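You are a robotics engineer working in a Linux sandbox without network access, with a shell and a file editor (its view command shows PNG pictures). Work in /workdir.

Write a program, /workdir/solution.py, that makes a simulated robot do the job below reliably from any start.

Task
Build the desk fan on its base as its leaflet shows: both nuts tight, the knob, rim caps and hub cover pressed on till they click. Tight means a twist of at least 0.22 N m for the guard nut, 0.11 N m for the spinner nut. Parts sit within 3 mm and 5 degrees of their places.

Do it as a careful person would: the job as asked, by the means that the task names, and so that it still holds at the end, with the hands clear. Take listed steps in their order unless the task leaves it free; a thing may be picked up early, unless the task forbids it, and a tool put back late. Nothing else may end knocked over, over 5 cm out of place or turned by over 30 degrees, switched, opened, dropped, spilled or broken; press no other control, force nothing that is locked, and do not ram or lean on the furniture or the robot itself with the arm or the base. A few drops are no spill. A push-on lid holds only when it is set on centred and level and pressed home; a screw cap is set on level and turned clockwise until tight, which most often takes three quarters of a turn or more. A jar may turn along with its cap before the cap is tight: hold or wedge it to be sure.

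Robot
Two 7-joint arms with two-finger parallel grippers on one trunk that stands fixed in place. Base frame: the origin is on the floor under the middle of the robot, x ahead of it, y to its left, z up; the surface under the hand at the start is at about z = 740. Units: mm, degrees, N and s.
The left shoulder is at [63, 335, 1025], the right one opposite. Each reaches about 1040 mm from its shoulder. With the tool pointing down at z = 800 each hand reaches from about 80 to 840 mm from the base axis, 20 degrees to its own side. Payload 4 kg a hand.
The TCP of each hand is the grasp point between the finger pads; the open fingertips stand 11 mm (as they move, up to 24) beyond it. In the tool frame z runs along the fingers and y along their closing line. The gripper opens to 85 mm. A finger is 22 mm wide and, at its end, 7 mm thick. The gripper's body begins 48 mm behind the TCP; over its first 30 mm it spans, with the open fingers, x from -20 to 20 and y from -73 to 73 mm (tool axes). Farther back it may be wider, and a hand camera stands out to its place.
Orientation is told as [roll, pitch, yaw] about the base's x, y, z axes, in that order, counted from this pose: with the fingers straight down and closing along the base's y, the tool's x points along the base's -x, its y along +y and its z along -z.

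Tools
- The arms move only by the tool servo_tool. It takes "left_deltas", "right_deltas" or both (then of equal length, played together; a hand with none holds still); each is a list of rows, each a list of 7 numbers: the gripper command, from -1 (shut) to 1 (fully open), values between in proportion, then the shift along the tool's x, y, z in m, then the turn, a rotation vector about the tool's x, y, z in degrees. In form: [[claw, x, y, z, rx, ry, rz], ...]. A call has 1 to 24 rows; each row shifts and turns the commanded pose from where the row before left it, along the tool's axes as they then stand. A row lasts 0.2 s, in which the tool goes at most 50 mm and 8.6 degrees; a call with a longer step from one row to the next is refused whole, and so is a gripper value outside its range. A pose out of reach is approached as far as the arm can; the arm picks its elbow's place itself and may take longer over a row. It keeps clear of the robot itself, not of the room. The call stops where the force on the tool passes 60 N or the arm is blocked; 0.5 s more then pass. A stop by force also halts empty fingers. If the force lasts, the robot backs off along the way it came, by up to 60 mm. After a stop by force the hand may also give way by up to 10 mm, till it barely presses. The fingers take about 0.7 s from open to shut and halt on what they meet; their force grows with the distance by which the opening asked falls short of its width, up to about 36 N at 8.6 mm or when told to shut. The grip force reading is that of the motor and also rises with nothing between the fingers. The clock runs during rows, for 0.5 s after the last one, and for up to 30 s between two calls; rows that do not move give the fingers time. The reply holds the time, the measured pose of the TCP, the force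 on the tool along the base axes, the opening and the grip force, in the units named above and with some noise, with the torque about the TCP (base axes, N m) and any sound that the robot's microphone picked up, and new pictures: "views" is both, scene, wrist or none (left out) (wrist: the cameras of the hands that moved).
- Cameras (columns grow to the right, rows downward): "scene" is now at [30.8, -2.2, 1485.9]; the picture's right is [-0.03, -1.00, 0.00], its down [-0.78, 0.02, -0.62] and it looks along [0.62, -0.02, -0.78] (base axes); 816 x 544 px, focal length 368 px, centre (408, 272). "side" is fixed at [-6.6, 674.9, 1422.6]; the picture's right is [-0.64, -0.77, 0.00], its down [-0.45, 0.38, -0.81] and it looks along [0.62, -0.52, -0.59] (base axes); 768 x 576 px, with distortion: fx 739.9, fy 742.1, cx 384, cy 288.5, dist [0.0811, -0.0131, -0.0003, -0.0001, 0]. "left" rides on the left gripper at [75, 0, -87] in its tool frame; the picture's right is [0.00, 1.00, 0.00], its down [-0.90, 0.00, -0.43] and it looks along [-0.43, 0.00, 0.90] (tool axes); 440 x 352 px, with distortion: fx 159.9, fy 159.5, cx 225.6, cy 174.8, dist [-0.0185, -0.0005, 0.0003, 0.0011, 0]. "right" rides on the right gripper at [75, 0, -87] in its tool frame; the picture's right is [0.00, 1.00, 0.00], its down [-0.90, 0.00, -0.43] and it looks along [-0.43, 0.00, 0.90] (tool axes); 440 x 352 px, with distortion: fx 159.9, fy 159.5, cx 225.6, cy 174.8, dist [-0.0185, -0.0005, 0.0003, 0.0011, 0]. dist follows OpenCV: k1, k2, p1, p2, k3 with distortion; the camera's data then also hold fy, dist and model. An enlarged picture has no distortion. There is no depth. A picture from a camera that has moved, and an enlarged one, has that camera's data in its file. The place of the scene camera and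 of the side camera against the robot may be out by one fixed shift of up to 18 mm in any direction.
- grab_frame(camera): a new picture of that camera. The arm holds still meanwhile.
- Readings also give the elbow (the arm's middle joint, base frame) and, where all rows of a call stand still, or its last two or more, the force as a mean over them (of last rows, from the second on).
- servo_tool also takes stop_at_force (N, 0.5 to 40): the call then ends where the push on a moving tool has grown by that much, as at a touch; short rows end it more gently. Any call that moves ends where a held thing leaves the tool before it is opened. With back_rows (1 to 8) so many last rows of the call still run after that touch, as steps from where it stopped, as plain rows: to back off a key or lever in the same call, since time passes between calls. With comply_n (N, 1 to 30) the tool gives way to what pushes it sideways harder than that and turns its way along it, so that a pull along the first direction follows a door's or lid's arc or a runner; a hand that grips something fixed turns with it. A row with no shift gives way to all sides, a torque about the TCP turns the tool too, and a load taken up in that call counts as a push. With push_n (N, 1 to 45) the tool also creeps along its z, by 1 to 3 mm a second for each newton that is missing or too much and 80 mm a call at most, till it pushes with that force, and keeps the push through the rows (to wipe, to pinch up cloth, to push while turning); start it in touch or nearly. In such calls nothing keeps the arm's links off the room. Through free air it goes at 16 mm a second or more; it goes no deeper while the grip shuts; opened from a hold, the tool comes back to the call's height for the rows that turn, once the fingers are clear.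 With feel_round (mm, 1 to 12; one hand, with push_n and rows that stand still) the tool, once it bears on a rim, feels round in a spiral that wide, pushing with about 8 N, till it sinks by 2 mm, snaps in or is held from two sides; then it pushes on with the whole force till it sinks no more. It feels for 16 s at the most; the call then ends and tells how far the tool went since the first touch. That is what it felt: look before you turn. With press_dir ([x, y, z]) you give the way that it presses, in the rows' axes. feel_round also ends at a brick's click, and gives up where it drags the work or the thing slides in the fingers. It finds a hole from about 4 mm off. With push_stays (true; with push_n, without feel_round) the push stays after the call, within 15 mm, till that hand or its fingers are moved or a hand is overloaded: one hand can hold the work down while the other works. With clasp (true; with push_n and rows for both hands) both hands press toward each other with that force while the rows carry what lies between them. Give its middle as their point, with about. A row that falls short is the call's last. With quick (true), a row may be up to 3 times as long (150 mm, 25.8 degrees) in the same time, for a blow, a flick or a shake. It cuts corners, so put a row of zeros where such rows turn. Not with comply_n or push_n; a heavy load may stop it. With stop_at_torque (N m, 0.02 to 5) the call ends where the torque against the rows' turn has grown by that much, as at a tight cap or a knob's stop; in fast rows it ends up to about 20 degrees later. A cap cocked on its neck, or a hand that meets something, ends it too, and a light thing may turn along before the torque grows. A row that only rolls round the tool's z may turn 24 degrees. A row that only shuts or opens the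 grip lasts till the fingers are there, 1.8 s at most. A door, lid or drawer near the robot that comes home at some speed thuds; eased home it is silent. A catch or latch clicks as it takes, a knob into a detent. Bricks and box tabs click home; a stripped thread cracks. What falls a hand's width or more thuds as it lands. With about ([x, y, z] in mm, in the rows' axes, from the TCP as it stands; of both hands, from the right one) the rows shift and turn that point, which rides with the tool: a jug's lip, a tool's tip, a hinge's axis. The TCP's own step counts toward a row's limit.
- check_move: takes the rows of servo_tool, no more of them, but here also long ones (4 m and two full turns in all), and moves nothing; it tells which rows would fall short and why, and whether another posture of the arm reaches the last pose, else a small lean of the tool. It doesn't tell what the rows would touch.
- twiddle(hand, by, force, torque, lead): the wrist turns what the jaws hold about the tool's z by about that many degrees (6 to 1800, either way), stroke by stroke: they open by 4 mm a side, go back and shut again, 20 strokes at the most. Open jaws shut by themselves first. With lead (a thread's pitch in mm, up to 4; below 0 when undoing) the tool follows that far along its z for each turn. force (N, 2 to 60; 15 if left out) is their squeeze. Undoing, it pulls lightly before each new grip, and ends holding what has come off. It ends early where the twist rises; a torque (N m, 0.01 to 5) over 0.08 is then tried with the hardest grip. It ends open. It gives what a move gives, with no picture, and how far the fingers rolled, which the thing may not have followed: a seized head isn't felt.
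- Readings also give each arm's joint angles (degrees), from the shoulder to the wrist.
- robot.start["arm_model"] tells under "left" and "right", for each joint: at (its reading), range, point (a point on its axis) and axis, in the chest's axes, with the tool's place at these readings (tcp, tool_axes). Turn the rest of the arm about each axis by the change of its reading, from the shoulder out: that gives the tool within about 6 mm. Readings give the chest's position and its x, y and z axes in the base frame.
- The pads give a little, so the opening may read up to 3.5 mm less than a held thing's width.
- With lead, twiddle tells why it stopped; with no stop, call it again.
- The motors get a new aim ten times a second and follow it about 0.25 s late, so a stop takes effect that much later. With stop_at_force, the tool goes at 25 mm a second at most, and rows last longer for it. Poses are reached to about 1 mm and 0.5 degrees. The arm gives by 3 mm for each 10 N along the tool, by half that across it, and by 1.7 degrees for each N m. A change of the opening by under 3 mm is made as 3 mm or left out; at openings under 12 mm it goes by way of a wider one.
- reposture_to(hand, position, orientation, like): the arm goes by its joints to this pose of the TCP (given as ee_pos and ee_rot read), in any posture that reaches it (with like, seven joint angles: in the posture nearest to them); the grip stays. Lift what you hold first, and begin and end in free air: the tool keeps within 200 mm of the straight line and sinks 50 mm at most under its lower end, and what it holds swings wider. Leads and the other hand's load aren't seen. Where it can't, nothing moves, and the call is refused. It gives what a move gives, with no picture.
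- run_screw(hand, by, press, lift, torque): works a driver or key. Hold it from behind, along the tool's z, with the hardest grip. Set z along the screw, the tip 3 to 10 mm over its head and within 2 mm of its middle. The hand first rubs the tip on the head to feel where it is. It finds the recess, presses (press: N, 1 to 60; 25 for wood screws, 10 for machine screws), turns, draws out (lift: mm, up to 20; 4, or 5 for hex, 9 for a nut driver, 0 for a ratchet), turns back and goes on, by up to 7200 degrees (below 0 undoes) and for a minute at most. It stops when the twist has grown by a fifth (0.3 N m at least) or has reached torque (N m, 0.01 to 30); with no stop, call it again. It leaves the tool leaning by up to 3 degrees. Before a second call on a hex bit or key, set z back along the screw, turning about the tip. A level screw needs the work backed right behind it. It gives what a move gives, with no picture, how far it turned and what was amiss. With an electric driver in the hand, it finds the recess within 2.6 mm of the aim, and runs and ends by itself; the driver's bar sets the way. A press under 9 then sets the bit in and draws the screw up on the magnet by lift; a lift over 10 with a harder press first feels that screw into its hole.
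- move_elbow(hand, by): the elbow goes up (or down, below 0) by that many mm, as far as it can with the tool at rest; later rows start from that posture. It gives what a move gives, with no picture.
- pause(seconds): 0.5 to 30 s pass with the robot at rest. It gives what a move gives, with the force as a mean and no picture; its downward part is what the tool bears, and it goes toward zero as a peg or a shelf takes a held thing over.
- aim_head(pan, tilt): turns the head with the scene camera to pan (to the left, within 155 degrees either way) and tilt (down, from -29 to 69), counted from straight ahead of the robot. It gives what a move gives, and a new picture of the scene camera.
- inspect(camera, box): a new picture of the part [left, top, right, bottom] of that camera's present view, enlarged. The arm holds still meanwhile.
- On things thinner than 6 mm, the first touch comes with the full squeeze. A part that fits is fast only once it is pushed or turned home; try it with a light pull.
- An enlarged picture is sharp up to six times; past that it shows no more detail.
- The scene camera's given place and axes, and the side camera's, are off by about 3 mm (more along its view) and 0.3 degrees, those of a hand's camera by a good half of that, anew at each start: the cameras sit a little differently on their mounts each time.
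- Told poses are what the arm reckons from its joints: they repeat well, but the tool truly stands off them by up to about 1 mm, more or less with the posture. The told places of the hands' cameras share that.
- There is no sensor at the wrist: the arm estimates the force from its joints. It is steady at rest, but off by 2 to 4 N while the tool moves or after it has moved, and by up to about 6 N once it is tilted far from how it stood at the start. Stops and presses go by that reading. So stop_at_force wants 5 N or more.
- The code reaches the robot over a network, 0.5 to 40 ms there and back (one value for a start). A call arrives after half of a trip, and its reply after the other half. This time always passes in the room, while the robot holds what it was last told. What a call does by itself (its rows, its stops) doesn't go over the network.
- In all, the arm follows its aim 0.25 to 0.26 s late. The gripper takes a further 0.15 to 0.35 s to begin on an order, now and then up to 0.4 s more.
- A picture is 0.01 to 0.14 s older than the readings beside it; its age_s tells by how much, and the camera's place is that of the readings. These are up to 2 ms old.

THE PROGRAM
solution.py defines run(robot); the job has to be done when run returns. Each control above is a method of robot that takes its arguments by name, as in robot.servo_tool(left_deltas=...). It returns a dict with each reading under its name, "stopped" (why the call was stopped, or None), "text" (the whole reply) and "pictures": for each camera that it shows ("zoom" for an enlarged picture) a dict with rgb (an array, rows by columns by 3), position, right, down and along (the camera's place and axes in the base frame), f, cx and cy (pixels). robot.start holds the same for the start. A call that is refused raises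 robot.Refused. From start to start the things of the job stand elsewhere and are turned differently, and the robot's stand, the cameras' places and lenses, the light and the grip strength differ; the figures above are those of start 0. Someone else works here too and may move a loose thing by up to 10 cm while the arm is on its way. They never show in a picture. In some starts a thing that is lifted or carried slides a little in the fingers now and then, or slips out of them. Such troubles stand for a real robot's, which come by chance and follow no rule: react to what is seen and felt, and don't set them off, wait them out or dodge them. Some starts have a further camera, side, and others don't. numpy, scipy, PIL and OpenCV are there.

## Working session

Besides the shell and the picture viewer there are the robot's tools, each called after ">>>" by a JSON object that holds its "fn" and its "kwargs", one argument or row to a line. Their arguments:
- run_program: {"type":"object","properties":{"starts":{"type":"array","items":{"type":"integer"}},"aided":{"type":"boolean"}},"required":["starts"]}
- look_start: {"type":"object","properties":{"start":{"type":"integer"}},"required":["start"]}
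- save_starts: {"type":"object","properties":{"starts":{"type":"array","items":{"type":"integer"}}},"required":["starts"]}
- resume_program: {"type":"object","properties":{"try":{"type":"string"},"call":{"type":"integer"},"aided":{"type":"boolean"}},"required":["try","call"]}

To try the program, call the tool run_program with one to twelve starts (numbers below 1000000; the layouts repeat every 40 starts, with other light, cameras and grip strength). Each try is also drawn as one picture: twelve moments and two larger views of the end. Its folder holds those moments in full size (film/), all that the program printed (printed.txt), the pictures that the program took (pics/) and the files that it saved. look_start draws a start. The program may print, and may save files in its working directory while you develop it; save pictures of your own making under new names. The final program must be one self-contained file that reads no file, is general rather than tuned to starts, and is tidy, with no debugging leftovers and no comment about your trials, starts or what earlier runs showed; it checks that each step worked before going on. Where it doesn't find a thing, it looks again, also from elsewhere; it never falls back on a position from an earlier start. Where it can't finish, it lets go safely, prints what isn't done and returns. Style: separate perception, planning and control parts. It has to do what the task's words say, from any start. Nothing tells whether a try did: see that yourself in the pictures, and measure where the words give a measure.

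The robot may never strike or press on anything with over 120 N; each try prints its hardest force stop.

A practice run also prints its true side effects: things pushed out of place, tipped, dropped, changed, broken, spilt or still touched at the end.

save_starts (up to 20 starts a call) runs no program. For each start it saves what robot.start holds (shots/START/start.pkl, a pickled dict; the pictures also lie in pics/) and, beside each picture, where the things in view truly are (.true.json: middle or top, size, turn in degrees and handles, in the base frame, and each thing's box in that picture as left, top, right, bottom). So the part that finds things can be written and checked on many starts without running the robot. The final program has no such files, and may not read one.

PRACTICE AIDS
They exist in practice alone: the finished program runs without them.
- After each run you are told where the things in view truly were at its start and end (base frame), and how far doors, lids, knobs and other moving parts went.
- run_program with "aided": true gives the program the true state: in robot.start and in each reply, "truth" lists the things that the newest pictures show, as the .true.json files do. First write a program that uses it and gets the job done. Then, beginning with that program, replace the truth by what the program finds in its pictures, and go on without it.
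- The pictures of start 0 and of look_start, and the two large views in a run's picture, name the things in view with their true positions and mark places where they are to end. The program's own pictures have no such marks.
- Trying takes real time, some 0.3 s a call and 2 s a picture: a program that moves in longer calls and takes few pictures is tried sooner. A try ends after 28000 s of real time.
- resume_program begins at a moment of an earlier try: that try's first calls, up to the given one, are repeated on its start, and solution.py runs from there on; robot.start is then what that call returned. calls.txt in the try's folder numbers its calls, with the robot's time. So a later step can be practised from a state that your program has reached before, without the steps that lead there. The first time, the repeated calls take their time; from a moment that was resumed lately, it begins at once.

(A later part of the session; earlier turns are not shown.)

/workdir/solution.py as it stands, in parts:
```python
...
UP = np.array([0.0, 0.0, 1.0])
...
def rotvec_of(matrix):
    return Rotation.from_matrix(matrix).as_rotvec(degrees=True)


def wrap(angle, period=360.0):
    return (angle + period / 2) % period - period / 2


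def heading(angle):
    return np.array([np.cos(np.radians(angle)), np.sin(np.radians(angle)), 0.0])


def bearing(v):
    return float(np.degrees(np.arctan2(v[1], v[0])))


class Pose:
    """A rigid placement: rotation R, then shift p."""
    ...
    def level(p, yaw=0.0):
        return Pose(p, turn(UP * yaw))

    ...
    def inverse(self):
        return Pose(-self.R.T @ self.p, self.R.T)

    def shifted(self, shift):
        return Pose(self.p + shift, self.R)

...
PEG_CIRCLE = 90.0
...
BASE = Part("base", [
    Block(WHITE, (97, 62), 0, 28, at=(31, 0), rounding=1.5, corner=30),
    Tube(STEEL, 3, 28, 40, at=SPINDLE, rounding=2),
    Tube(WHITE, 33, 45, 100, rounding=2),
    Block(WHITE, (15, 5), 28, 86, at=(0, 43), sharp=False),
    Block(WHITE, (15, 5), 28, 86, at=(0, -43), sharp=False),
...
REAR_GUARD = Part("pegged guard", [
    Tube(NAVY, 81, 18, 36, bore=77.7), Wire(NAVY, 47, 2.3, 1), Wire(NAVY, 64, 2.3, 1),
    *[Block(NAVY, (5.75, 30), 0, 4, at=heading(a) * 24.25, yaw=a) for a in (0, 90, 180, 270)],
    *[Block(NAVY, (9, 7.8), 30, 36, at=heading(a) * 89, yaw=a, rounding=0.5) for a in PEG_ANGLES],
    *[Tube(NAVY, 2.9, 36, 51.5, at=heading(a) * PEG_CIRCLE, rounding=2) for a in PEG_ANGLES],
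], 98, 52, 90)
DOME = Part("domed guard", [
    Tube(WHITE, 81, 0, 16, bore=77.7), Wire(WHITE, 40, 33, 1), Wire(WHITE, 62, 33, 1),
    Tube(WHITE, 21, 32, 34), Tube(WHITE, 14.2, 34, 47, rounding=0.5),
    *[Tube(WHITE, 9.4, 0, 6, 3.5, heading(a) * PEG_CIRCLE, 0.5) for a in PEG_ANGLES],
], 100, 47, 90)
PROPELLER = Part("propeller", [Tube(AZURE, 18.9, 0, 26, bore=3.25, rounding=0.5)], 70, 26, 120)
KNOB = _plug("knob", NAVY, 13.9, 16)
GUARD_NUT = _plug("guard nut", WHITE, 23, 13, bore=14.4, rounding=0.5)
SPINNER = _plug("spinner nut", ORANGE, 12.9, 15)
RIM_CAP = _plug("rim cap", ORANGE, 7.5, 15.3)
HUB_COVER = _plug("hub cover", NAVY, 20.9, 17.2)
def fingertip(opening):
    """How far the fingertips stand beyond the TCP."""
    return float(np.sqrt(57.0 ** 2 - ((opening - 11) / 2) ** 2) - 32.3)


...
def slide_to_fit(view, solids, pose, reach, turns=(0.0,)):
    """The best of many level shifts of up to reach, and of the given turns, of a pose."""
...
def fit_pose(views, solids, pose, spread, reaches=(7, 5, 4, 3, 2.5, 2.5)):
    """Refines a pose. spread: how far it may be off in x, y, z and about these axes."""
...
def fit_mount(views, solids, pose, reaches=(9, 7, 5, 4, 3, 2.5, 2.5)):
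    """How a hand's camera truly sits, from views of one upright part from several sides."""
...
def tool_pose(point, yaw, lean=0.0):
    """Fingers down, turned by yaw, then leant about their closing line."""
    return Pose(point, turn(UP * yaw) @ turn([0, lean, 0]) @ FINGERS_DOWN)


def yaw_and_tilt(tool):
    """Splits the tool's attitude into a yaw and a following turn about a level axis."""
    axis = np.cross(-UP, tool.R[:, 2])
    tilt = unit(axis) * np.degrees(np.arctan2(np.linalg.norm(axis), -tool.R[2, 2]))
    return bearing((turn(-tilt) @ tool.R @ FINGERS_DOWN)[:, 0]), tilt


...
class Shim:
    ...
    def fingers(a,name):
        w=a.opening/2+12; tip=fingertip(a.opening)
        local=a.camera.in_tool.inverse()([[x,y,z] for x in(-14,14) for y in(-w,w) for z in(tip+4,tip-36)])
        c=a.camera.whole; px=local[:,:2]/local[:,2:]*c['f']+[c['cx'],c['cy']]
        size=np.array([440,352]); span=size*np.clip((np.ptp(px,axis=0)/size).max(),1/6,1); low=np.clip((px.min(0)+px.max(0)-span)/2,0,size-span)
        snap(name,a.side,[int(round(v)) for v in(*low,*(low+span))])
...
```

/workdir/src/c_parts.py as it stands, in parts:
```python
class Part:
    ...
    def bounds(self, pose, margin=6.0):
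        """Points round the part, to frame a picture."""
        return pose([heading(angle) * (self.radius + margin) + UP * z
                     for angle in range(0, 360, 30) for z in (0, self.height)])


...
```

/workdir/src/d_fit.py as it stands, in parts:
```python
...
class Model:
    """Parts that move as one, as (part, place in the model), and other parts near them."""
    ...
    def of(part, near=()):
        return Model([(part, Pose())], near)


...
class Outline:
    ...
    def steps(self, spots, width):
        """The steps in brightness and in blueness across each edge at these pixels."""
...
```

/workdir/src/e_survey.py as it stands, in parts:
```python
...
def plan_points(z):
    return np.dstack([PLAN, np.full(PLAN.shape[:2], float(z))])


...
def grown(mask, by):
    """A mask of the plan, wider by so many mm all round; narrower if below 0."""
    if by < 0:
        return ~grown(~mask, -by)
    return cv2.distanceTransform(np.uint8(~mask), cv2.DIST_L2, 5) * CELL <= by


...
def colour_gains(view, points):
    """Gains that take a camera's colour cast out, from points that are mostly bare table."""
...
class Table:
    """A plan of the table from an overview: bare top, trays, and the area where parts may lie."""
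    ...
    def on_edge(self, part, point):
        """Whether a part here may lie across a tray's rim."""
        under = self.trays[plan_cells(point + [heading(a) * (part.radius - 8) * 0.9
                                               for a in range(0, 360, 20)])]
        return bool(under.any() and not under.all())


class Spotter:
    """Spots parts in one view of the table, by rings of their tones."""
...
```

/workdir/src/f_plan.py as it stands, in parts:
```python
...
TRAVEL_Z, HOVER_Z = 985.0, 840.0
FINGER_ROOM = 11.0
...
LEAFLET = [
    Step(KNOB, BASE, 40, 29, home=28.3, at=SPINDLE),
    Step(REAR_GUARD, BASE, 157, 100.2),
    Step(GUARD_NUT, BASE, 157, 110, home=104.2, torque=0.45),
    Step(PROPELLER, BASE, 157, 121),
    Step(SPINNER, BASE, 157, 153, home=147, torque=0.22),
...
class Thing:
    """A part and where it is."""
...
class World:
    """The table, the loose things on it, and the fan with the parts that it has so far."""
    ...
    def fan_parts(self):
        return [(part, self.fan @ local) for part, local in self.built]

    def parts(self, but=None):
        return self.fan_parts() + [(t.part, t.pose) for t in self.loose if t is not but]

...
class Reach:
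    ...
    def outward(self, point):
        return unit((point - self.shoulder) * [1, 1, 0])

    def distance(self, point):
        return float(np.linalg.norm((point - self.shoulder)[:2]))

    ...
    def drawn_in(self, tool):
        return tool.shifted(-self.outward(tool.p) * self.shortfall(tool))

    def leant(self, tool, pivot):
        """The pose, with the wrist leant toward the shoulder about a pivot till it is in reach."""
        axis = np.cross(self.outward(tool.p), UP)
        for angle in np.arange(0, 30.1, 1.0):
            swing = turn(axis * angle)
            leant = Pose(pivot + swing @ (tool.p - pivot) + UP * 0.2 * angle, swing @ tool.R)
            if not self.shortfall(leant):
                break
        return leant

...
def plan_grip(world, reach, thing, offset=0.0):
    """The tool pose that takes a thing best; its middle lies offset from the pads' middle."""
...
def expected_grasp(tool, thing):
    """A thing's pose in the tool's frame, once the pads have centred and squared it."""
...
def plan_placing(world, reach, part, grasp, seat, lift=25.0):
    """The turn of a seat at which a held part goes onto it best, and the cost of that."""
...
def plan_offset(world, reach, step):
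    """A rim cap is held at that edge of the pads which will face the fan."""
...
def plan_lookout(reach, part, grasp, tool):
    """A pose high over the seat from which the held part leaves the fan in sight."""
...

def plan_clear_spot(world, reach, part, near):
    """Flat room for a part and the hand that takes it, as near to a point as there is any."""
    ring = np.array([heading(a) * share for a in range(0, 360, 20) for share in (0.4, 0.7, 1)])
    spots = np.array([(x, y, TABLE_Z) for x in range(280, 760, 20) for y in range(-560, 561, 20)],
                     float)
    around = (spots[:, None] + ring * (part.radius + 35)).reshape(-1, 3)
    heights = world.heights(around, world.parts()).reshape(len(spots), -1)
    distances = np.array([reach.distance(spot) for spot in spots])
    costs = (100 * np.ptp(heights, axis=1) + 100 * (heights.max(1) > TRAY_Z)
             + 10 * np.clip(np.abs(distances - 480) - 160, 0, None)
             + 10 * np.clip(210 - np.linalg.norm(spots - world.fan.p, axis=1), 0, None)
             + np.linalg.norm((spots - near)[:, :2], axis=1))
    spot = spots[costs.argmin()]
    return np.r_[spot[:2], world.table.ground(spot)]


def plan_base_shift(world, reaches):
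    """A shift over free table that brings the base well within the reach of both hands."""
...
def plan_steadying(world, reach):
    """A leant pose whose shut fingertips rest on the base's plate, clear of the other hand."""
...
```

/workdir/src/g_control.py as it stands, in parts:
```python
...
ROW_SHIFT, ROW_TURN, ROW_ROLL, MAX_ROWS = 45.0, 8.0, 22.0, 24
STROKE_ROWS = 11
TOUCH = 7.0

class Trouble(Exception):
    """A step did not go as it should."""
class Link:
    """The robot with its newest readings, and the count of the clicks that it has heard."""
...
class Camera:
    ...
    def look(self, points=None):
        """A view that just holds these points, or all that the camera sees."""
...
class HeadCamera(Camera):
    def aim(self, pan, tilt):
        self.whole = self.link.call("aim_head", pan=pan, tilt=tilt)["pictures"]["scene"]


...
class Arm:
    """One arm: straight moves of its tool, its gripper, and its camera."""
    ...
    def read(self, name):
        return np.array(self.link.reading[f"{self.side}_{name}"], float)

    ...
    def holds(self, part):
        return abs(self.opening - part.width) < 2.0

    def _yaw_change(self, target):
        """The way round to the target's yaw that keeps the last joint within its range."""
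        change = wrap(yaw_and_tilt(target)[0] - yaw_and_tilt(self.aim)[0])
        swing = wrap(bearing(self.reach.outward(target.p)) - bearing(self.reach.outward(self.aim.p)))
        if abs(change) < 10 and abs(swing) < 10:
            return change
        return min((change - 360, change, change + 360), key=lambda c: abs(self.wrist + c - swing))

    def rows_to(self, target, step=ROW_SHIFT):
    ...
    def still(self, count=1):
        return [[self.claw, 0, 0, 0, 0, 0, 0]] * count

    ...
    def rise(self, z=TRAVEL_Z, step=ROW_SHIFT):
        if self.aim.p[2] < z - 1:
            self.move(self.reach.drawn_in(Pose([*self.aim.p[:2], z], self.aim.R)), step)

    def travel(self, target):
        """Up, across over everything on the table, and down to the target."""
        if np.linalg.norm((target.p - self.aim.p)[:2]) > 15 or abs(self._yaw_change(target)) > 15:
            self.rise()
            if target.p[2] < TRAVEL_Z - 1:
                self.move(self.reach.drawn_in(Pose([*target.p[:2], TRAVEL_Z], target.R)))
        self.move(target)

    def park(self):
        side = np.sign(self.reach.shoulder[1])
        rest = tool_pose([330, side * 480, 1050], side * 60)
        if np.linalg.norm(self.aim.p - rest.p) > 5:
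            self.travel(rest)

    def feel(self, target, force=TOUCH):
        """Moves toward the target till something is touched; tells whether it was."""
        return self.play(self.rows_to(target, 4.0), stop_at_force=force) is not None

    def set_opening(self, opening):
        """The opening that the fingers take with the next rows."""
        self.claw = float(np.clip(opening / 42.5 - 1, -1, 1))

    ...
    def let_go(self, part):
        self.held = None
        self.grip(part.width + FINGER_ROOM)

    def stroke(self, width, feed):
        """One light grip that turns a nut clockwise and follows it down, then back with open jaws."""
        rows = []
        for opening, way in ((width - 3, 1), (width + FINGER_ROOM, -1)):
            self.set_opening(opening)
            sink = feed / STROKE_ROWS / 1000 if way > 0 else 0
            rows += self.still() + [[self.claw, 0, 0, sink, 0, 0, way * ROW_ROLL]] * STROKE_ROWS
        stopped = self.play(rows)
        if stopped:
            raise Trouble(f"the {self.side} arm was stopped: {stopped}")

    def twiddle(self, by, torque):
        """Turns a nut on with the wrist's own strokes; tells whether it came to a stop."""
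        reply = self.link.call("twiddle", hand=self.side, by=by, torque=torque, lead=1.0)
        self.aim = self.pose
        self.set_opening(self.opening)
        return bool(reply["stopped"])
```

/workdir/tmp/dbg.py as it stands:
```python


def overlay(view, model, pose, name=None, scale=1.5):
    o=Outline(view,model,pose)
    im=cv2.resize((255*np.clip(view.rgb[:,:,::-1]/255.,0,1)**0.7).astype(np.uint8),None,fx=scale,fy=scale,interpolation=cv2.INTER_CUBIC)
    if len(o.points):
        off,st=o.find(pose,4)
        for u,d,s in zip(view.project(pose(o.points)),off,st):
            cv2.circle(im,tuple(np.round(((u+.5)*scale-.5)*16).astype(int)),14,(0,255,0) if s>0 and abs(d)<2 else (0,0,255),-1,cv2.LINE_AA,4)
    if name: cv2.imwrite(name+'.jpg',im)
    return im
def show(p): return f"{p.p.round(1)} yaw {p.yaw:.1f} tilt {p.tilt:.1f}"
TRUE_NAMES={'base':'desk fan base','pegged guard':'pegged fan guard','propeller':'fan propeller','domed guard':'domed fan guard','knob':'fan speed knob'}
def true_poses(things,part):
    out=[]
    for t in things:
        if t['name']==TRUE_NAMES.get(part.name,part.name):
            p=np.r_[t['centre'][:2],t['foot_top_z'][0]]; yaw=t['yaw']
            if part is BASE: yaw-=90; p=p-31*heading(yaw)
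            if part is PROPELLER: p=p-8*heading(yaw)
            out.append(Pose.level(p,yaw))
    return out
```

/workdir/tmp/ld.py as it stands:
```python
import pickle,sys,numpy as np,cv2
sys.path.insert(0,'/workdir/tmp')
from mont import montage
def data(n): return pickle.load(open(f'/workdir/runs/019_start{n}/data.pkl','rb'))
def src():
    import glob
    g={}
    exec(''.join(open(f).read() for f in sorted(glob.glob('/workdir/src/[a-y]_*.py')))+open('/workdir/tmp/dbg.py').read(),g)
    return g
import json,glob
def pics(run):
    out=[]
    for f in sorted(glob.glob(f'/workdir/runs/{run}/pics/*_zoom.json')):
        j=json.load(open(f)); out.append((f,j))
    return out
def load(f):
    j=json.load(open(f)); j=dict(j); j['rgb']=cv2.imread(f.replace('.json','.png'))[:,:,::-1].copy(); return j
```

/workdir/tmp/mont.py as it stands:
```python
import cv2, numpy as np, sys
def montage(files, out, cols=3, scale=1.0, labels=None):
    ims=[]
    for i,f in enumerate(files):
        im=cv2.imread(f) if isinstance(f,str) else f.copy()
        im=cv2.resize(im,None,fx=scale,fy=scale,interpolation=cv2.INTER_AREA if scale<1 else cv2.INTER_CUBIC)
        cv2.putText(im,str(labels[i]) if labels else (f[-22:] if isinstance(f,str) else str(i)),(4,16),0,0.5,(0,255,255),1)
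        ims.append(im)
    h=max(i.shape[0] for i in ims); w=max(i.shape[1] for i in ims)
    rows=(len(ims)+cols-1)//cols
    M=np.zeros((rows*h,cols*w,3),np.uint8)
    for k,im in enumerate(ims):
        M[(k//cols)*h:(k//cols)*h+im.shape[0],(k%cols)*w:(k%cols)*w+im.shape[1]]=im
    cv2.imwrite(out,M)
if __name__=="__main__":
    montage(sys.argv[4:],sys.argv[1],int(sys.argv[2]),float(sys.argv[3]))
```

View /workdir/start0/pics/000_scene.png

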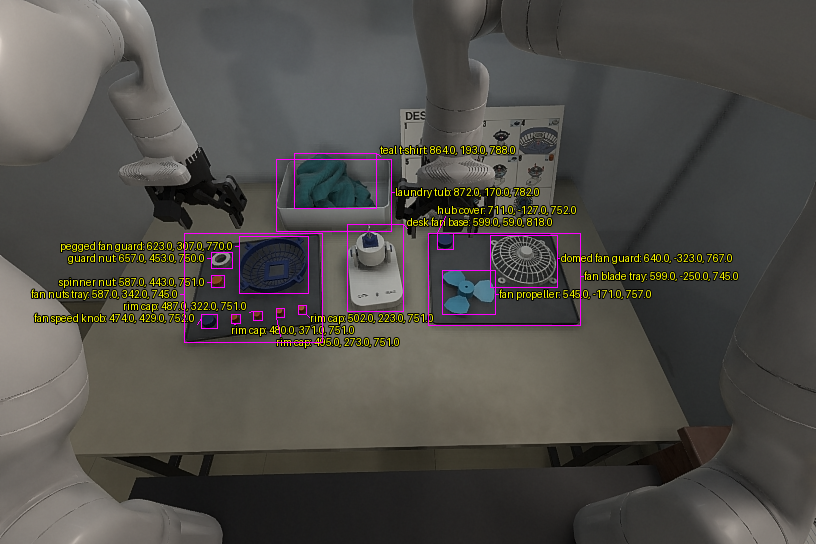

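```bash
cd /workdir && git init -q 2>/dev/null; printf 'runs\nshots\nstart*\n*.pkl\n*.png\n*.jpg\n__pycache__\n' > .gitignore; 
git mv -k src/f_plan.py src/g_plan.py 2>/dev/null; mv src/g_control.py src/h_control.py; mv src/f_plan.py src/g_plan.py
cat > src/f_measure.py <<'EOF'


# ============================================================================
# Perception, measuring: where a part stands, how it is held, how it is seated
# ============================================================================

LEVEL = (4, 4, 0.05, 0.02, 0.02, 4)
SLIDING = (4, 4, 0.05, 0.02, 0.02, 0.02)
SINKING = (0.05, 0.05, 4, 0.02, 0.02, 0.02)
FREE = (4, 4, 4, 5, 5, 4)
ENOUGH = 0.5                                     # of an outline, to take a part as found


def turns_of(part, within):
    """The turns to try for a part whose yaw is known within so many degrees."""
    within = min(within, part.period / 2)
    return np.linspace(-within, within, 2 * int(np.ceil(within / 4)) + 1)


def locate(view, model, pose, reach, turns=(0.0,), spread=LEVEL):
    """A level model within reach of a pose, and the share of its outline that is found."""
    pose = slide_to_fit(view, model, pose, reach, turns)
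    if reach > 12:
        pose = slide_to_fit(view, model, pose, reach / 5, (-2, 0, 2) if len(turns) > 1 else turns)
    return fit_pose([view], model, pose, spread)


def locate_base(view, pose):
    """The bare base, turned any way, near a spot."""
    model = Model.of(BASE)
    pose = slide_to_fit(view, model, pose, 8, range(0, 360, 5))
    return max((locate(view, model, Pose.level(pose.p, pose.yaw + turned), 8, turns_of(BASE, 8))
                for turned in (0, 180)), key=lambda fit: fit[1])


def locate_held(view, part, pose, near):
    """A part in the fingers. It counts as slid down or tipped only where that shows clearly."""
    model = Model.of(part, near)
    firm, support = locate(view, model, pose, 6, turns_of(part, 8))
    slid, slid_support = fit_pose([view], model, firm, FREE)
    moved = np.abs(part.bounds(slid, 0) - part.bounds(firm, 0))[:, 2].max()
    if moved > 1.8 and slid_support > support + 0.05:
        return slid, slid_support
    return firm, support


def locate_seated(view, part, low, high, near):
    """A part on its seat, between two poses."""
    model = Model.of(part, near)
    if part.period:
        pose, _ = locate(view, model, low, 5, turns_of(part, 6))
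        return fit_pose([view], model, pose, FREE)
    starts = [low.shifted(UP * dz) for dz in np.arange(0, high.p[2] - low.p[2] + 1.5, 1.5)]
    return max((fit_pose([view], model, start, SINKING) for start in starts),
               key=lambda fit: fit[1])
EOF
cat > src/z_job.py <<'EOF'


# ============================================================================
# The job
# ============================================================================

ATTEMPTS = 5
TABLE_CORNERS = np.array([(x, y, TABLE_Z) for x in (250, 880) for y in (-620, 620)])
SPOTTING_ORDER = (REAR_GUARD, DOME, PROPELLER, HUB_COVER, GUARD_NUT, KNOB, SPINNER, RIM_CAP)
PRESS_DEPTHS = (7, 9.5, 12, 14.5, 16.5)
HARDEST_PRESS = 50.0


class Job:

    def __init__(self, robot):
        self.link = Link(robot)
        self.arms = [Arm(self.link, side) for side in ("left", "right")]
        self.head = HeadCamera(self.link, "scene")
        self.world = World()
        self.steps = list(LEAFLET)

    def other(self, arm):
        return self.arms[arm is self.arms[0]]

    def nearest_arm(self, point):
        return min(self.arms, key=lambda arm: arm.reach.distance(point))

    # ---- Looking round

    def overview(self):
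        for arm in self.arms:
            arm.park()
        self.head.aim(0, 53)
        picture = self.head.look(TABLE_CORNERS).picture
        self.head.gains = colour_gains(self.head.view(picture),
                                       plan_points(TABLE_Z)[70:290:4, 70:-70:4].reshape(-1, 3))
        return self.head.view(picture)

    def spot_loose(self, view):
        """Takes stock of the parts that are still to be fitted."""
        world = self.world
        spotter, world.loose = Spotter(view, world.table), []
        for part in SPOTTING_ORDER:
            count = sum(step.part is part for step in self.steps)
            world.loose += [Thing(part, pose) for _, pose in spotter.spot(part, world.parts(), count)]

    def survey(self):
        view = self.overview()
        self.world.table = Table(view)
        self.find_fan(self.head)
        self.spot_loose(view)

    def find_fan(self, camera, near=()):
        """Measures the fan where it stood, else within a hand's breadth of there."""
        world = self.world
        model = Model(world.built, near)
        for reach, turned in ((10, 4), (130, 40)):
            view = camera.look(world.fan_bounds(reach))
            pose, support = locate(view, model, world.fan, reach, turns_of(BASE, turned))
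            if support > ENOUGH:
                world.fan = pose
                return view
        raise Trouble("the fan is not in sight")

    def watch_fan(self, arm, roll=0.0, z=TRAVEL_Z):
        self.other(arm).park()
        arm.travel(arm.reach.over(self.world.fan.p, z, roll))
        return self.find_fan(arm.camera)

    # ---- Getting ready

    def find_base(self):
        """Finds the base from the head, then sets the head camera's place right by a hand's."""
        world, head = self.world, self.head
        view = self.overview()
        world.table = Table(view)
        spots = Spotter(view, world.table).spot(BASE, [], 2)
        for _, spot in spots:
            close = head.look(BASE.bounds(spot))
            world.fan, support = locate_base(close, spot)
            if support > ENOUGH:
                break
        else:
            raise Trouble("the base is not in sight")
        from_head, _ = fit_pose([close], Model.of(BASE), world.fan, (30, 30, 30, 0.3, 0.3, 4))

        arm = self.nearest_arm(world.fan.p)
        arm.travel(arm.reach.over(world.fan.p, TRAVEL_Z, 90))
        self.balance_colours(arm)
        seen = arm.camera.look(BASE.bounds(world.fan, 30))
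        world.fan, support = locate(seen, Model.of(BASE), world.fan, 32, turns_of(BASE, 4))
        if support < ENOUGH:
            raise Trouble("the base is not where the head camera saw it")
        head.mount = head.mount.shifted((world.fan.p - from_head.p) @ close.told.R)
        view = head.view(view.picture)
        world.table = Table(view)
        self.spot_loose(view)

    def balance_colours(self, arm):
        bare = plan_points(TABLE_Z)[grown(self.world.table.bare, -20)]
        near = np.linalg.norm(bare - arm.pose.p, axis=1) < 550
        arm.camera.gains = colour_gains(arm.camera.look(), bare[near][::4])

    def draw_base_near(self):
        """Carries the base just clear of the table to where both hands can work on it."""
        world = self.world
        shift = plan_base_shift(world, [arm.reach for arm in self.arms])
        if not shift.any():
            return
        arm, base = self.nearest_arm(world.fan.p), Thing(BASE, world.fan)
        goal = world.fan.p + shift
        self.take(arm, base)
        arm.move(arm.aim.shifted(UP * 9), 3)
        arm.move(arm.aim.shifted(goal - base.pose.p), 10)
        arm.feel(arm.aim.shifted(-UP * 10), step=2)
        world.fan = Pose.level(goal, base.pose.yaw)
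        arm.let_go(BASE)
        arm.rise(step=GENTLY)

    def calibrate(self, arm):
        """Finds how a hand's camera sits, from views of the base from both sides."""
        world, views, places = self.world, [], []
        self.other(arm).park()
        for roll, back in ((90, 0), (-90, 0), (-90, 45)):
            arm.travel(arm.reach.over(world.fan.p, 945, roll) @ Pose((back, 0, 0)))
            if not views:
                self.balance_colours(arm)
            views.append(self.find_fan(arm.camera))
            views.append(arm.camera.look(world.fan(
                [heading(a) * 45 + UP * z for a in range(0, 360, 30) for z in (100, 150)])))
            places.append(world.fan.p)
        if np.ptp(places, axis=0).max() > 10:
            raise Trouble("the base has moved between two pictures")
        arm.camera.mount, world.fan = fit_mount(views, Model.of(BASE), world.fan)

    # ---- Taking a part

    def look_down(self, arm, thing, grip):
        """Hovers over a grip and measures the thing there."""
        part = thing.part
        height = max(HOVER_Z, thing.pose.p[2] + part.height + 48)
        arm.set_opening(part.width + FINGER_ROOM)
        arm.travel(arm.reach.drawn_in(Pose([*grip.p[:2], height], grip.R)))
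        view = arm.camera.look(part.bounds(thing.pose, 22))
        model = Model.of(part, [] if part is BASE else self.world.parts(but=thing))
        pose, support = locate(view, model, thing.pose, 18, turns_of(part, 4 if part is BASE else 45))
        if support < ENOUGH:
            raise Trouble(f"the {part.name} is not where it was")
        thing.pose = Pose.level(np.r_[pose.p[:2], thing.pose.p[2]], pose.yaw)

    def take(self, arm, thing, offset=0.0):
        """Closes the fingers on a thing where it stands."""
        world, part = self.world, thing.part
        self.look_down(arm, thing, plan_grip(world, arm.reach, thing, offset))
        grip = plan_grip(world, arm.reach, thing, offset)
        if not arm.is_over(grip):
            planned_at = thing.pose.p
            self.look_down(arm, thing, grip)
            grip = grip.shifted(thing.pose.p - planned_at)
        arm.move(arm.reach.drawn_in(Pose([*grip.p[:2], arm.aim.p[2]], grip.R)))
        spare = (18 if part is BASE else 36 if part is REAR_GUARD else part.height - 4) - 0
        deepest = thing.pose.p[2] + min(part.tips + 8, part.height - 4) + fingertip(part.width)
        if arm.lower(grip, (TOUCH, TOUCH + 3), max(deepest, grip.p[2] + 1.5)):
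            arm.move(arm.aim.shifted(UP * 1.0))
        if arm.pose.p[2] > max(deepest, grip.p[2] + 1.5) + 1.5:
            raise Trouble(f"the fingers met something on their way to the {part.name}")
        arm.grip(0)
        if not arm.holds(part):
            arm.let_go(part)
            raise Trouble(f"the fingers did not get the {part.name}")
        arm.held, arm.grasp = part, expected_grasp(arm.pose, thing)

    def set_down(self, arm):
        """Stands what a hand holds on a clear spot of the table, and lets go."""
        world, part = self.world, arm.held
        arm.rise(step=GENTLY)
        spot = Pose(plan_clear_spot(world, arm.reach, part, arm.pose.p))
        spot = spot @ plan_placing(world, arm.reach, part, arm.grasp, spot)[0]
        tool = spot @ arm.grasp.inverse()
        arm.travel(tool.shifted(UP * 40))
        arm.lower(tool.shifted(-UP * 6), (TOUCH, TOUCH + 3), tool.p[2] + 8)
        arm.let_go(part)
        arm.rise(HOVER_Z, GENTLY)
        world.loose.append(Thing(part, spot))
        return world.loose[-1]

    def fetch(self, arm, thing, step):
        """Lifts a loose part. One that may lie askew on a tray's rim is first stood level."""
        world = self.world
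        for _ in range(2):
            self.take(arm, thing, plan_offset(world, arm.reach, step))
            world.loose.remove(thing)
            arm.rise(HOVER_Z, GENTLY)
            if not world.table.on_edge(thing.part, thing.pose.p):
                return
            thing = self.set_down(arm)
        raise Trouble(f"the {step.part.name} does not stand level")

    # ---- Fitting a part

    def check_grasp(self, arm, view):
        pose, support = locate_held(view, arm.held, arm.pose @ arm.grasp, self.world.fan_parts())
        if support < ENOUGH:
            raise Trouble(f"the {arm.held.name} is not seen in the fingers")
        arm.grasp = arm.pose.inverse() @ pose

    def put_on(self, arm, step):
        """Lowers the held part onto its seat and lets it go there."""
        world, part = self.world, step.part
        turned, _ = plan_placing(world, arm.reach, part, arm.grasp, world.seat(step, step.rest))

        def tool_at(height):
            return world.seat(step, height) @ turned @ arm.grasp.inverse()

        def in_hand():
            return [(part, arm.pose @ arm.grasp)]

        for _ in range(3):
            arm.travel(plan_lookout(arm.reach, part, arm.grasp, tool_at(step.rest)))
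            self.find_fan(arm.camera, in_hand())
            if part.radius > 30:
                self.check_grasp(arm, arm.camera.look(part.bounds(arm.pose @ arm.grasp)))
            else:
                arm.travel(tool_at(step.mouth + 22))
                view = arm.camera.look(np.r_[part.bounds(arm.pose @ arm.grasp),
                                             part.bounds(world.seat(step, step.rest - 12), 14)])
                self.check_grasp(arm, view)
                pose, support = locate(view, Model(world.built, in_hand()), world.fan, 4,
                                       spread=SLIDING)
                if support < ENOUGH:
                    continue
                world.fan = pose
            arm.travel(tool_at(step.mouth + 6))
            seated = tool_at(step.rest + min(3.0, (step.mouth - step.rest) / 2)).p[2]
            arm.lower(tool_at(step.rest - 3), (6, 9, 12), seated, step=2.5)
            if arm.pose.p[2] < seated and arm.holds(part):
                arm.let_go(part)
                arm.rise(TABLE_Z + step.mouth + part.height + 45, GENTLY)
                return
            arm.rise(step=GENTLY)
        raise Trouble(f"the {part.name} does not go onto its seat")

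    def on_seat(self, arm, step):
        """Looks at a step's seat; gives the pose of its part if that is there."""
        world, part = self.world, step.part
        low, high = world.seat(step, step.home), world.seat(step, step.rest)
        if part.radius > 30:
            arm.travel(arm.reach.over(world.fan.p, TRAVEL_Z, yaw=yaw_and_tilt(arm.aim)[0]))
            view = self.find_fan(arm.camera, [(part, high)])
        else:
            arm.travel(arm.reach.over(high.p, high.p[2] + part.height + 65,
                                      yaw=yaw_and_tilt(arm.aim)[0]))
            view = arm.camera.look(part.bounds(high, 25))
            pose, support = locate(view, Model(world.built, [(part, high)]), world.fan, 5,
                                   spread=SLIDING)
            if support > ENOUGH:
                world.fan = pose
            else:
                view = self.find_fan(arm.camera, [(part, high)])
        low, high = world.seat(step, step.home), world.seat(step, step.rest)
        pose, support = locate_seated(view, part, low, high, world.fan_parts())
        off = pose.p - low.p
        if (support > ENOUGH and np.linalg.norm(off[:2]) < 3 and pose.tilt < 4
                and -3 < off[2] < step.rest - step.home + 3):
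            return pose
        return None

    def press(self, arm, step):
        """Presses on a part with shut fingers, harder and harder till it clicks."""
        world = self.world
        top = world.seat(step, step.rest).p + UP * (step.part.height + fingertip(0))
        arm.set_opening(0)
        arm.travel(tool_pose(top + UP * 10, yaw_and_tilt(arm.aim)[0]))
        arm.lower(arm.aim.shifted(-UP * 16), (6, 9), top[2] + 3, step=2)
        touch, clicks = arm.pose, self.link.clicks
        if abs(touch.p[2] - top[2]) > 4:
            raise Trouble(f"the {step.part.name} is not felt on its seat")
        way = plan_press_way(world, arm.reach, step)
        for depth in PRESS_DEPTHS:
            stopped = arm.play(arm.rows_to(touch.shifted(way * depth), 2.5) + arm.still(2))
            if stopped or self.link.clicks > clicks or arm.push > HARDEST_PRESS:
                break
        arm.play(arm.rows_to(touch.shifted(UP * 2), 4))
        arm.rise(top[2] + 30, GENTLY)

    def steady(self, helper):
        """One hand bears down on the base's plate, so that it does not turn with a nut."""
        self.watch_fan(helper)
        tool = plan_steadying(self.world, helper.reach)
        helper.set_opening(0)
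        helper.travel(tool.shifted(UP * 30))
        helper.lower(tool.shifted(-UP * 4), (6, 9), tool.p[2] + 14, step=2)
        if not 0 < helper.pose.p[2] - tool.p[2] + 4 < 20:
            raise Trouble("the base's plate is not felt")
        helper.play(helper.rows_to(helper.pose.shifted(-UP * 5.5), 2) + helper.still())

    def screw(self, arm, step, nut):
        """Runs a nut down its thread in long strokes, then tightens it."""
        part = step.part
        tool = tool_pose(nut.p + UP * (part.tips + fingertip(part.width)), arm.stroke_yaw())
        arm.set_opening(part.width + FINGER_ROOM)
        arm.move(Pose(arm.aim.p, tool.R))
        arm.move(Pose([*tool.p[:2], arm.aim.p[2]], tool.R))
        arm.lower(tool, (TOUCH, TOUCH + 3), tool.p[2] + 2)
        if arm.pose.p[2] > tool.p[2] + 2:
            raise Trouble(f"the fingers do not get round the {part.name}")
        to_go = min(nut.p[2] - TABLE_Z, step.rest) - step.home
        for stroke in range(int(max(to_go - 0.3, 0) / STROKE_FEED)):
            arm.stroke(part.width, STROKE_FEED + (stroke == 0))
        tight = any(arm.twiddle(540, step.torque) for _ in range(3)) and arm.twiddle(60, step.torque)
        arm.let_go(part)
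        arm.rise(arm.aim.p[2] + 45, GENTLY)
        if not tight:
            raise Trouble(f"the {part.name} does not come tight")

    def fit(self, step, again):
        """One step of the leaflet. Once tried before, its part may be on its seat already."""
        world, part = self.world, step.part
        arm, pose = self.nearest_arm(world.seat(step, 0).p), None
        if again:
            self.watch_fan(arm)
            pose = self.on_seat(arm, step)
        if pose is None:
            things = [thing for thing in world.loose if thing.part is part]
            if not things:
                raise Trouble(f"no {part.name} is in sight")
            thing = min(things, key=lambda t: np.linalg.norm(t.pose.p - world.fan.p))
            arm = self.nearest_arm(thing.pose.p)
            step.clicks_before = self.link.clicks
        helper = self.other(arm)
        if step.torque:
            self.steady(helper)
        else:
            helper.park()
        if pose is None:
            self.fetch(arm, thing, step)
            self.put_on(arm, step)
        if step.clicks and self.link.clicks == step.clicks_before:
            self.press(arm, step)
            if self.link.clicks == step.clicks_before:
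                raise Trouble(f"the {part.name} does not click")
        pose = self.on_seat(arm, step)
        if pose and step.torque:
            self.screw(arm, step, pose)
            pose = self.on_seat(arm, step)
            arm.park()
            if pose and pose.p[2] > TABLE_Z + step.home + 2:
                raise Trouble(f"the {part.name} is stuck above its seat")
        if pose is None:
            raise Trouble(f"the {part.name} is not on its seat")
        seat = Pose.level(np.r_[pose.p[:2], TABLE_Z + step.home], pose.yaw)
        world.built.append((part, world.fan.inverse() @ seat))

    # ---- The whole

    def free_hands(self):
        """Puts down what the hands hold, and takes them clear of everything."""
        for arm in sorted(self.arms, key=lambda arm: arm.aim.tilt, reverse=True):
            arm.aim = arm.pose
            if arm.held is BASE:
                arm.feel(arm.aim.shifted(-UP * 10), step=2)
                self.world.fan = Pose.level([*(arm.pose @ arm.grasp).p[:2], TABLE_Z], self.world.fan.yaw)
            elif arm.held and arm.holds(arm.held):
                self.set_down(arm)
            if arm.held:
                arm.let_go(arm.held)
            arm.rise(step=GENTLY)
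            arm.park()

    def persist(self, action):
        """Tries something several times, with a new look round after each trouble."""
        for attempt in range(ATTEMPTS):
            try:
                if attempt:
                    self.free_hands()
                    if self.world.loose:
                        self.survey()
                return action(attempt > 0)
            except Trouble as trouble:
                print(f"Trouble: {trouble}.")
        raise Trouble("giving up")

    def build(self):
        self.persist(lambda again: self.find_base())
        self.persist(lambda again: self.draw_base_near())
        for arm in reversed(self.arms):
            self.persist(lambda again: self.calibrate(arm))
        while self.steps:
            self.persist(lambda again: self.fit(self.steps[0], again))
            print(f"Fitted the {self.steps.pop(0).part.name}.")


def run(robot):
    job = Job(robot)
    try:
        job.build()
    except Trouble:
        print("Not done: " + ", ".join(step.part.name for step in job.steps) + ".")
    for _ in range(3):
        try:
            return job.free_hands()
        except Trouble as trouble:
            print(f"Trouble in taking the hands clear: {trouble}.")
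EOF
python3 - <<'EOF'
import re
p='/workdir/src/h_control.py'; s=open(p).read()
s=s.replace("""STROKE_ROWS = 11
""","""GENTLY = 12.0                                    # mm a row, near things
STROKE_ROWS = 11
STROKE_FEED = STROKE_ROWS * ROW_ROLL / 360       # the threads have a pitch of 1 mm
""")
s=s.replace('''    def travel(self, target):
        """Up, across over everything on the table, and down to the target."""
        if np.linalg.norm((target.p - self.aim.p)[:2]) > 15 or abs(self._yaw_change(target)) > 15:
            self.rise()
            if target.p[2] < TRAVEL_Z - 1:
                self.move(self.reach.drawn_in(Pose([*target.p[:2], TRAVEL_Z], target.R)))
        self.move(target)
''','''    def is_over(self, target):
        return (np.linalg.norm((target.p - self.aim.p)[:2]) < 20
                and abs(self._yaw_change(target)) < 15)

    def travel(self, target):
        """Up, across over everything on the table, and down to the target."""
        if not self.is_over(target):
            self.rise()
            if target.p[2] < TRAVEL_Z - 1:
                self.move(self.reach.drawn_in(Pose([*target.p[:2], TRAVEL_Z], target.R)))
        self.move(target, GENTLY if target.p[2] < TRAVEL_Z - 1 else ROW_SHIFT)
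''')
s=s.replace('''    def feel(self, target, force=TOUCH):
        """Moves toward the target till something is touched; tells whether it was."""
        return self.play(self.rows_to(target, 4.0), stop_at_force=force) is not None
''','''    def feel(self, target, force=TOUCH, step=4.0):
        """Moves toward the target till something is touched; tells whether it was."""
        return self.play(self.rows_to(target, step), stop_at_force=force) is not None

    def lower(self, target, forces, low_enough, step=4.0):
        """Feels down to the target. Stopped above a height, it goes on with the next force."""
        for force in forces:
            touched = self.feel(target, force, step)
            if not touched or self.pose.p[2] < low_enough:
                break
        return touched
''')
s=s.replace('''    def stroke(self, width, feed):''','''    def stroke_yaw(self):
        """The yaw from which a stroke stays in the middle of the last joint's range."""
        return yaw_and_tilt(self.aim)[0] + STROKE_ROWS * ROW_ROLL / 2 - self.wrist

    def stroke(self, width, feed):''')
open(p,'w').write(s)
p='/workdir/src/g_plan.py'; s=open(p).read()
s=s.replace('''    def parts(self, but=None):''','''    def fan_bounds(self, margin):
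        """Points round the fan, to frame a picture."""
        plate = self.fan([np.r_[corner, 0] + heading(a) * (30 + margin)
                          for corner in PLATE_CORNERS for a in range(0, 360, 45)])
        return np.concatenate([plate, self.fan([[0, 0, BASE.height + margin]]),
                               *(part.bounds(pose, margin) for part, pose in self.fan_parts()[1:])])

    def parts(self, but=None):''')
s=s.replace('''    def leant(self, tool, pivot):''','''    def over(self, point, z, roll=0.0, yaw=None):
        """Fingers down over a point, at a yaw or so far from the middle of the last joint's range."""
        yaw = bearing(self.outward(point)) + 180 + roll if yaw is None else yaw
        return self.drawn_in(tool_pose([*point[:2], z], yaw))

    def leant(self, tool, pivot):''')
s=s.replace('''def plan_clear_spot(''','''def plan_press_way(world, reach, step):
    """Down, leant against the arm's own give and toward the shaft, so the fan does not rock."""
    seat = world.seat(step, 0).p
    return -UP - 0.1 * reach.outward(seat) + 0.1 * (world.fan.p - seat) / PEG_CIRCLE * (step.part is RIM_CAP)


def plan_clear_spot(''')
open(p,'w').write(s)
EOF
cat > tmp/trace.py <<'EOF'


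# ---------------- development trace (never part of the final file)
import os, time, traceback
np.set_printoptions(suppress=True, precision=1, linewidth=200)
_T = dict(link=None, n=0)
def _log(*a): print(f"[{_T['link'].reading['clock']:6.1f} #{_T.get('calls',0)}]", *a)
def _truth(part, pose):
    tp = true_poses(_T['link'].reading.get('truth') or [], part)
    if not tp: return ''
    t = min(tp, key=lambda t: np.linalg.norm(t.p - pose.p))
    return f"err {(pose.p - t.p)}" + (f" yaw {wrap(pose.yaw - t.yaw, part.period):.1f}" if part.period else '')
_call = Link.call
def call(self, tool, **kw):
    _T['link'] = self; _T['calls'] = _T.get('calls', 0) + 1
    r = _call(self, tool, **kw)
    side = 'left' if 'left_deltas' in kw or kw.get('hand') == 'left' else 'right'
    if r.get('stopped') or r.get('heard') or tool == 'twiddle':
        _log('  ', tool, side, 'stopped:', r.get('stopped'), '| heard:', r.get('heard'), '| p', np.array(r[side + '_ee_pos']), 'F', np.array(r[side + '_wrist_force']), 'w', r[side + '_gripper_width'], *([r.get('fingers rolled'), r.get('strokes')] if tool == 'twiddle' else []))
    return r
Link.call = call
def _wrap_fit(name):
    f = globals()[name]
    def g(view, what, *a, **k):
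        depth = _T.get('depth', 0); _T['depth'] = depth + 1; t0 = time.process_time()
        pose, s = f(view, what, *a, **k)
        _T['depth'] = depth
        if depth == 0:
            model = what if isinstance(what, Model) else Model.of(BASE) if name == 'locate_base' else Model.of(what, a[-1])
            start = what if name == 'locate_base' else a[0]
            part = model.members[0][0]; _T['n'] += 1; tag = f"o{_T['n']:03d}_{name}_{part.name.replace(' ', '_')}"
            _log('  ', tag, show(pose), f"s {s:.2f} moved {pose.p - start.p}", _truth(part, pose), f"cpu {time.process_time() - t0:.1f}")
            overlay(view, model, pose, tag, 1.0)
        return pose, s
    globals()[name] = g
for _n in ('locate', 'locate_base', 'locate_held', 'locate_seated'): _wrap_fit(_n)
def _wrap_method(cls, name, after=None):
    f = getattr(cls, name)
    def g(self, *a, **k):
        if _T['link'] and not after: _log(name, *[getattr(x, 'side', None) or getattr(getattr(x, 'part', None), 'name', '') for x in a])
        r = f(self, *a, **k)
        if after: after(self, r, *a, **k)
        return r
    setattr(cls, name, g)
for _n in ('find_base', 'draw_base_near', 'calibrate', 'take', 'set_down', 'put_on', 'press', 'steady', 'screw', 'free_hands', 'survey'): _wrap_method(Job, _n)
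_wrap_method(Job, 'calibrate', lambda s, r, arm: _log('   mount', arm.camera.mount.p, rotvec_of(arm.camera.mount.R).round(2).tolist(), show(s.world.fan), _truth(BASE, s.world.fan), 'gains', arm.camera.gains.round(2).tolist()))
_wrap_method(Job, 'find_base', lambda s, r: _log('   head mount', s.head.mount.p))
_wrap_method(Job, 'spot_loose', lambda s, r, v: _log('   loose', [(t.part.name, t.pose.p[:2].round().tolist()) for t in s.world.loose]))
_wrap_method(Job, 'take', lambda s, r, arm, th, *a: _log('   gripped', arm.pose.p, arm.read('ee_rot'), 'w', arm.opening, 'wrist', round(arm.wrist), 'grasp', arm.grasp.p))
_wrap_method(Arm, 'lower', lambda s, r, t, *a, **k: _log('   lowered', s.side, 'touch', r, 'at', s.pose.p - t.p, 'F', s.read('wrist_force'), 'foot', (s.pose @ s.grasp).p - UP * TABLE_Z if s.held else ''))
_wrap_method(Arm, 'stroke', lambda s, r, *a: _log('   stroke', s.pose.p, 'wrist', round(s.wrist), 'F', s.read('wrist_force'), 'helperF', np.array(s.link.reading[('right' if s.side == 'left' else 'left') + '_wrist_force'])))
_play = Arm.play
def play(self, rows, **o):
    r = _play(self, rows, **o)
    if abs(self.push) > 12 and not r: _log('   push', self.side, self.read('wrist_force'), 'p', self.pose.p)
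    return r
Arm.play = play
_move = Arm.move
def move(self, target, *a):
    n = _T.get('calls', 0); rows = len(self.rows_to(target, *a)) + 1
    _move(self, target, *a)
    if _T['calls'] - n > (rows + 23) // 24: _log('   (move repeated)', self.side, target.p, 'wrist', round(self.wrist))
Arm.move = move
EOF
cat > mk.sh <<'EOF'
#!/bin/bash
# mk.sh [extra files]: concatenates the sources into solution.py; with extra files also the debug helpers
cd /workdir; if [ -n "$1" ]; then cat src/[a-z]_*.py tmp/dbg.py "$@" > solution.py; else cat src/[a-z]_*.py > solution.py; fi
python3 -m py_compile solution.py
EOF
sed -i 's/\[a-y\]/[a-z]/' tmp/ld.py
sed -i '/spare = (18 if part is BASE/d' src/z_job.py
./mk.sh tmp/trace.py && python3 -m pyflakes solution.py 2>&1 | head; git add -A >/dev/null; git commit -qm "first job" ; python3 -c "
import pickle;d=pickle.load(open('shots/0/start.pkl','rb'));print([k for k in d])"
```

```text
python3.13: No module named pyflakes
['stopped', 'text', 'clock', 'left_ee_pos', 'left_ee_rot', 'left_wrist_force', 'left_wrist_torque', 'left_gripper_width', 'left_grip_force', 'left_joint angles', 'left_elbow', 'right_ee_pos', 'right_ee_rot', 'right_wrist_force', 'right_wrist_torque', 'right_gripper_width', 'right_grip_force', 'right_joint angles', 'right_elbow', 'chest position', 'chest axes', 'head pan, tilt', 'pictures', 'arm_model']bash: git: command not found
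bash: git: command not found
```

```bash
cd /workdir && rm -f .gitignore && sed -i 's/step\.clicks_before/self.clicks_before/g' src/z_job.py && python3 - <<'EOF'
p='/workdir/src/z_job.py'; s=open(p).read()
s=s.replace("""        self.steps = list(LEAFLET)
""","""        self.steps, self.clicks_before = list(LEAFLET), 0
""")
s=s.replace("""        while self.steps:
""","""        while self.steps:
            self.clicks_before = self.link.clicks
""")
open(p,'w').write(s)
EOF
./mk.sh tmp/trace.py; mkdir -p bak; cp -r src bak/src_01
```

```text
(no output)
```

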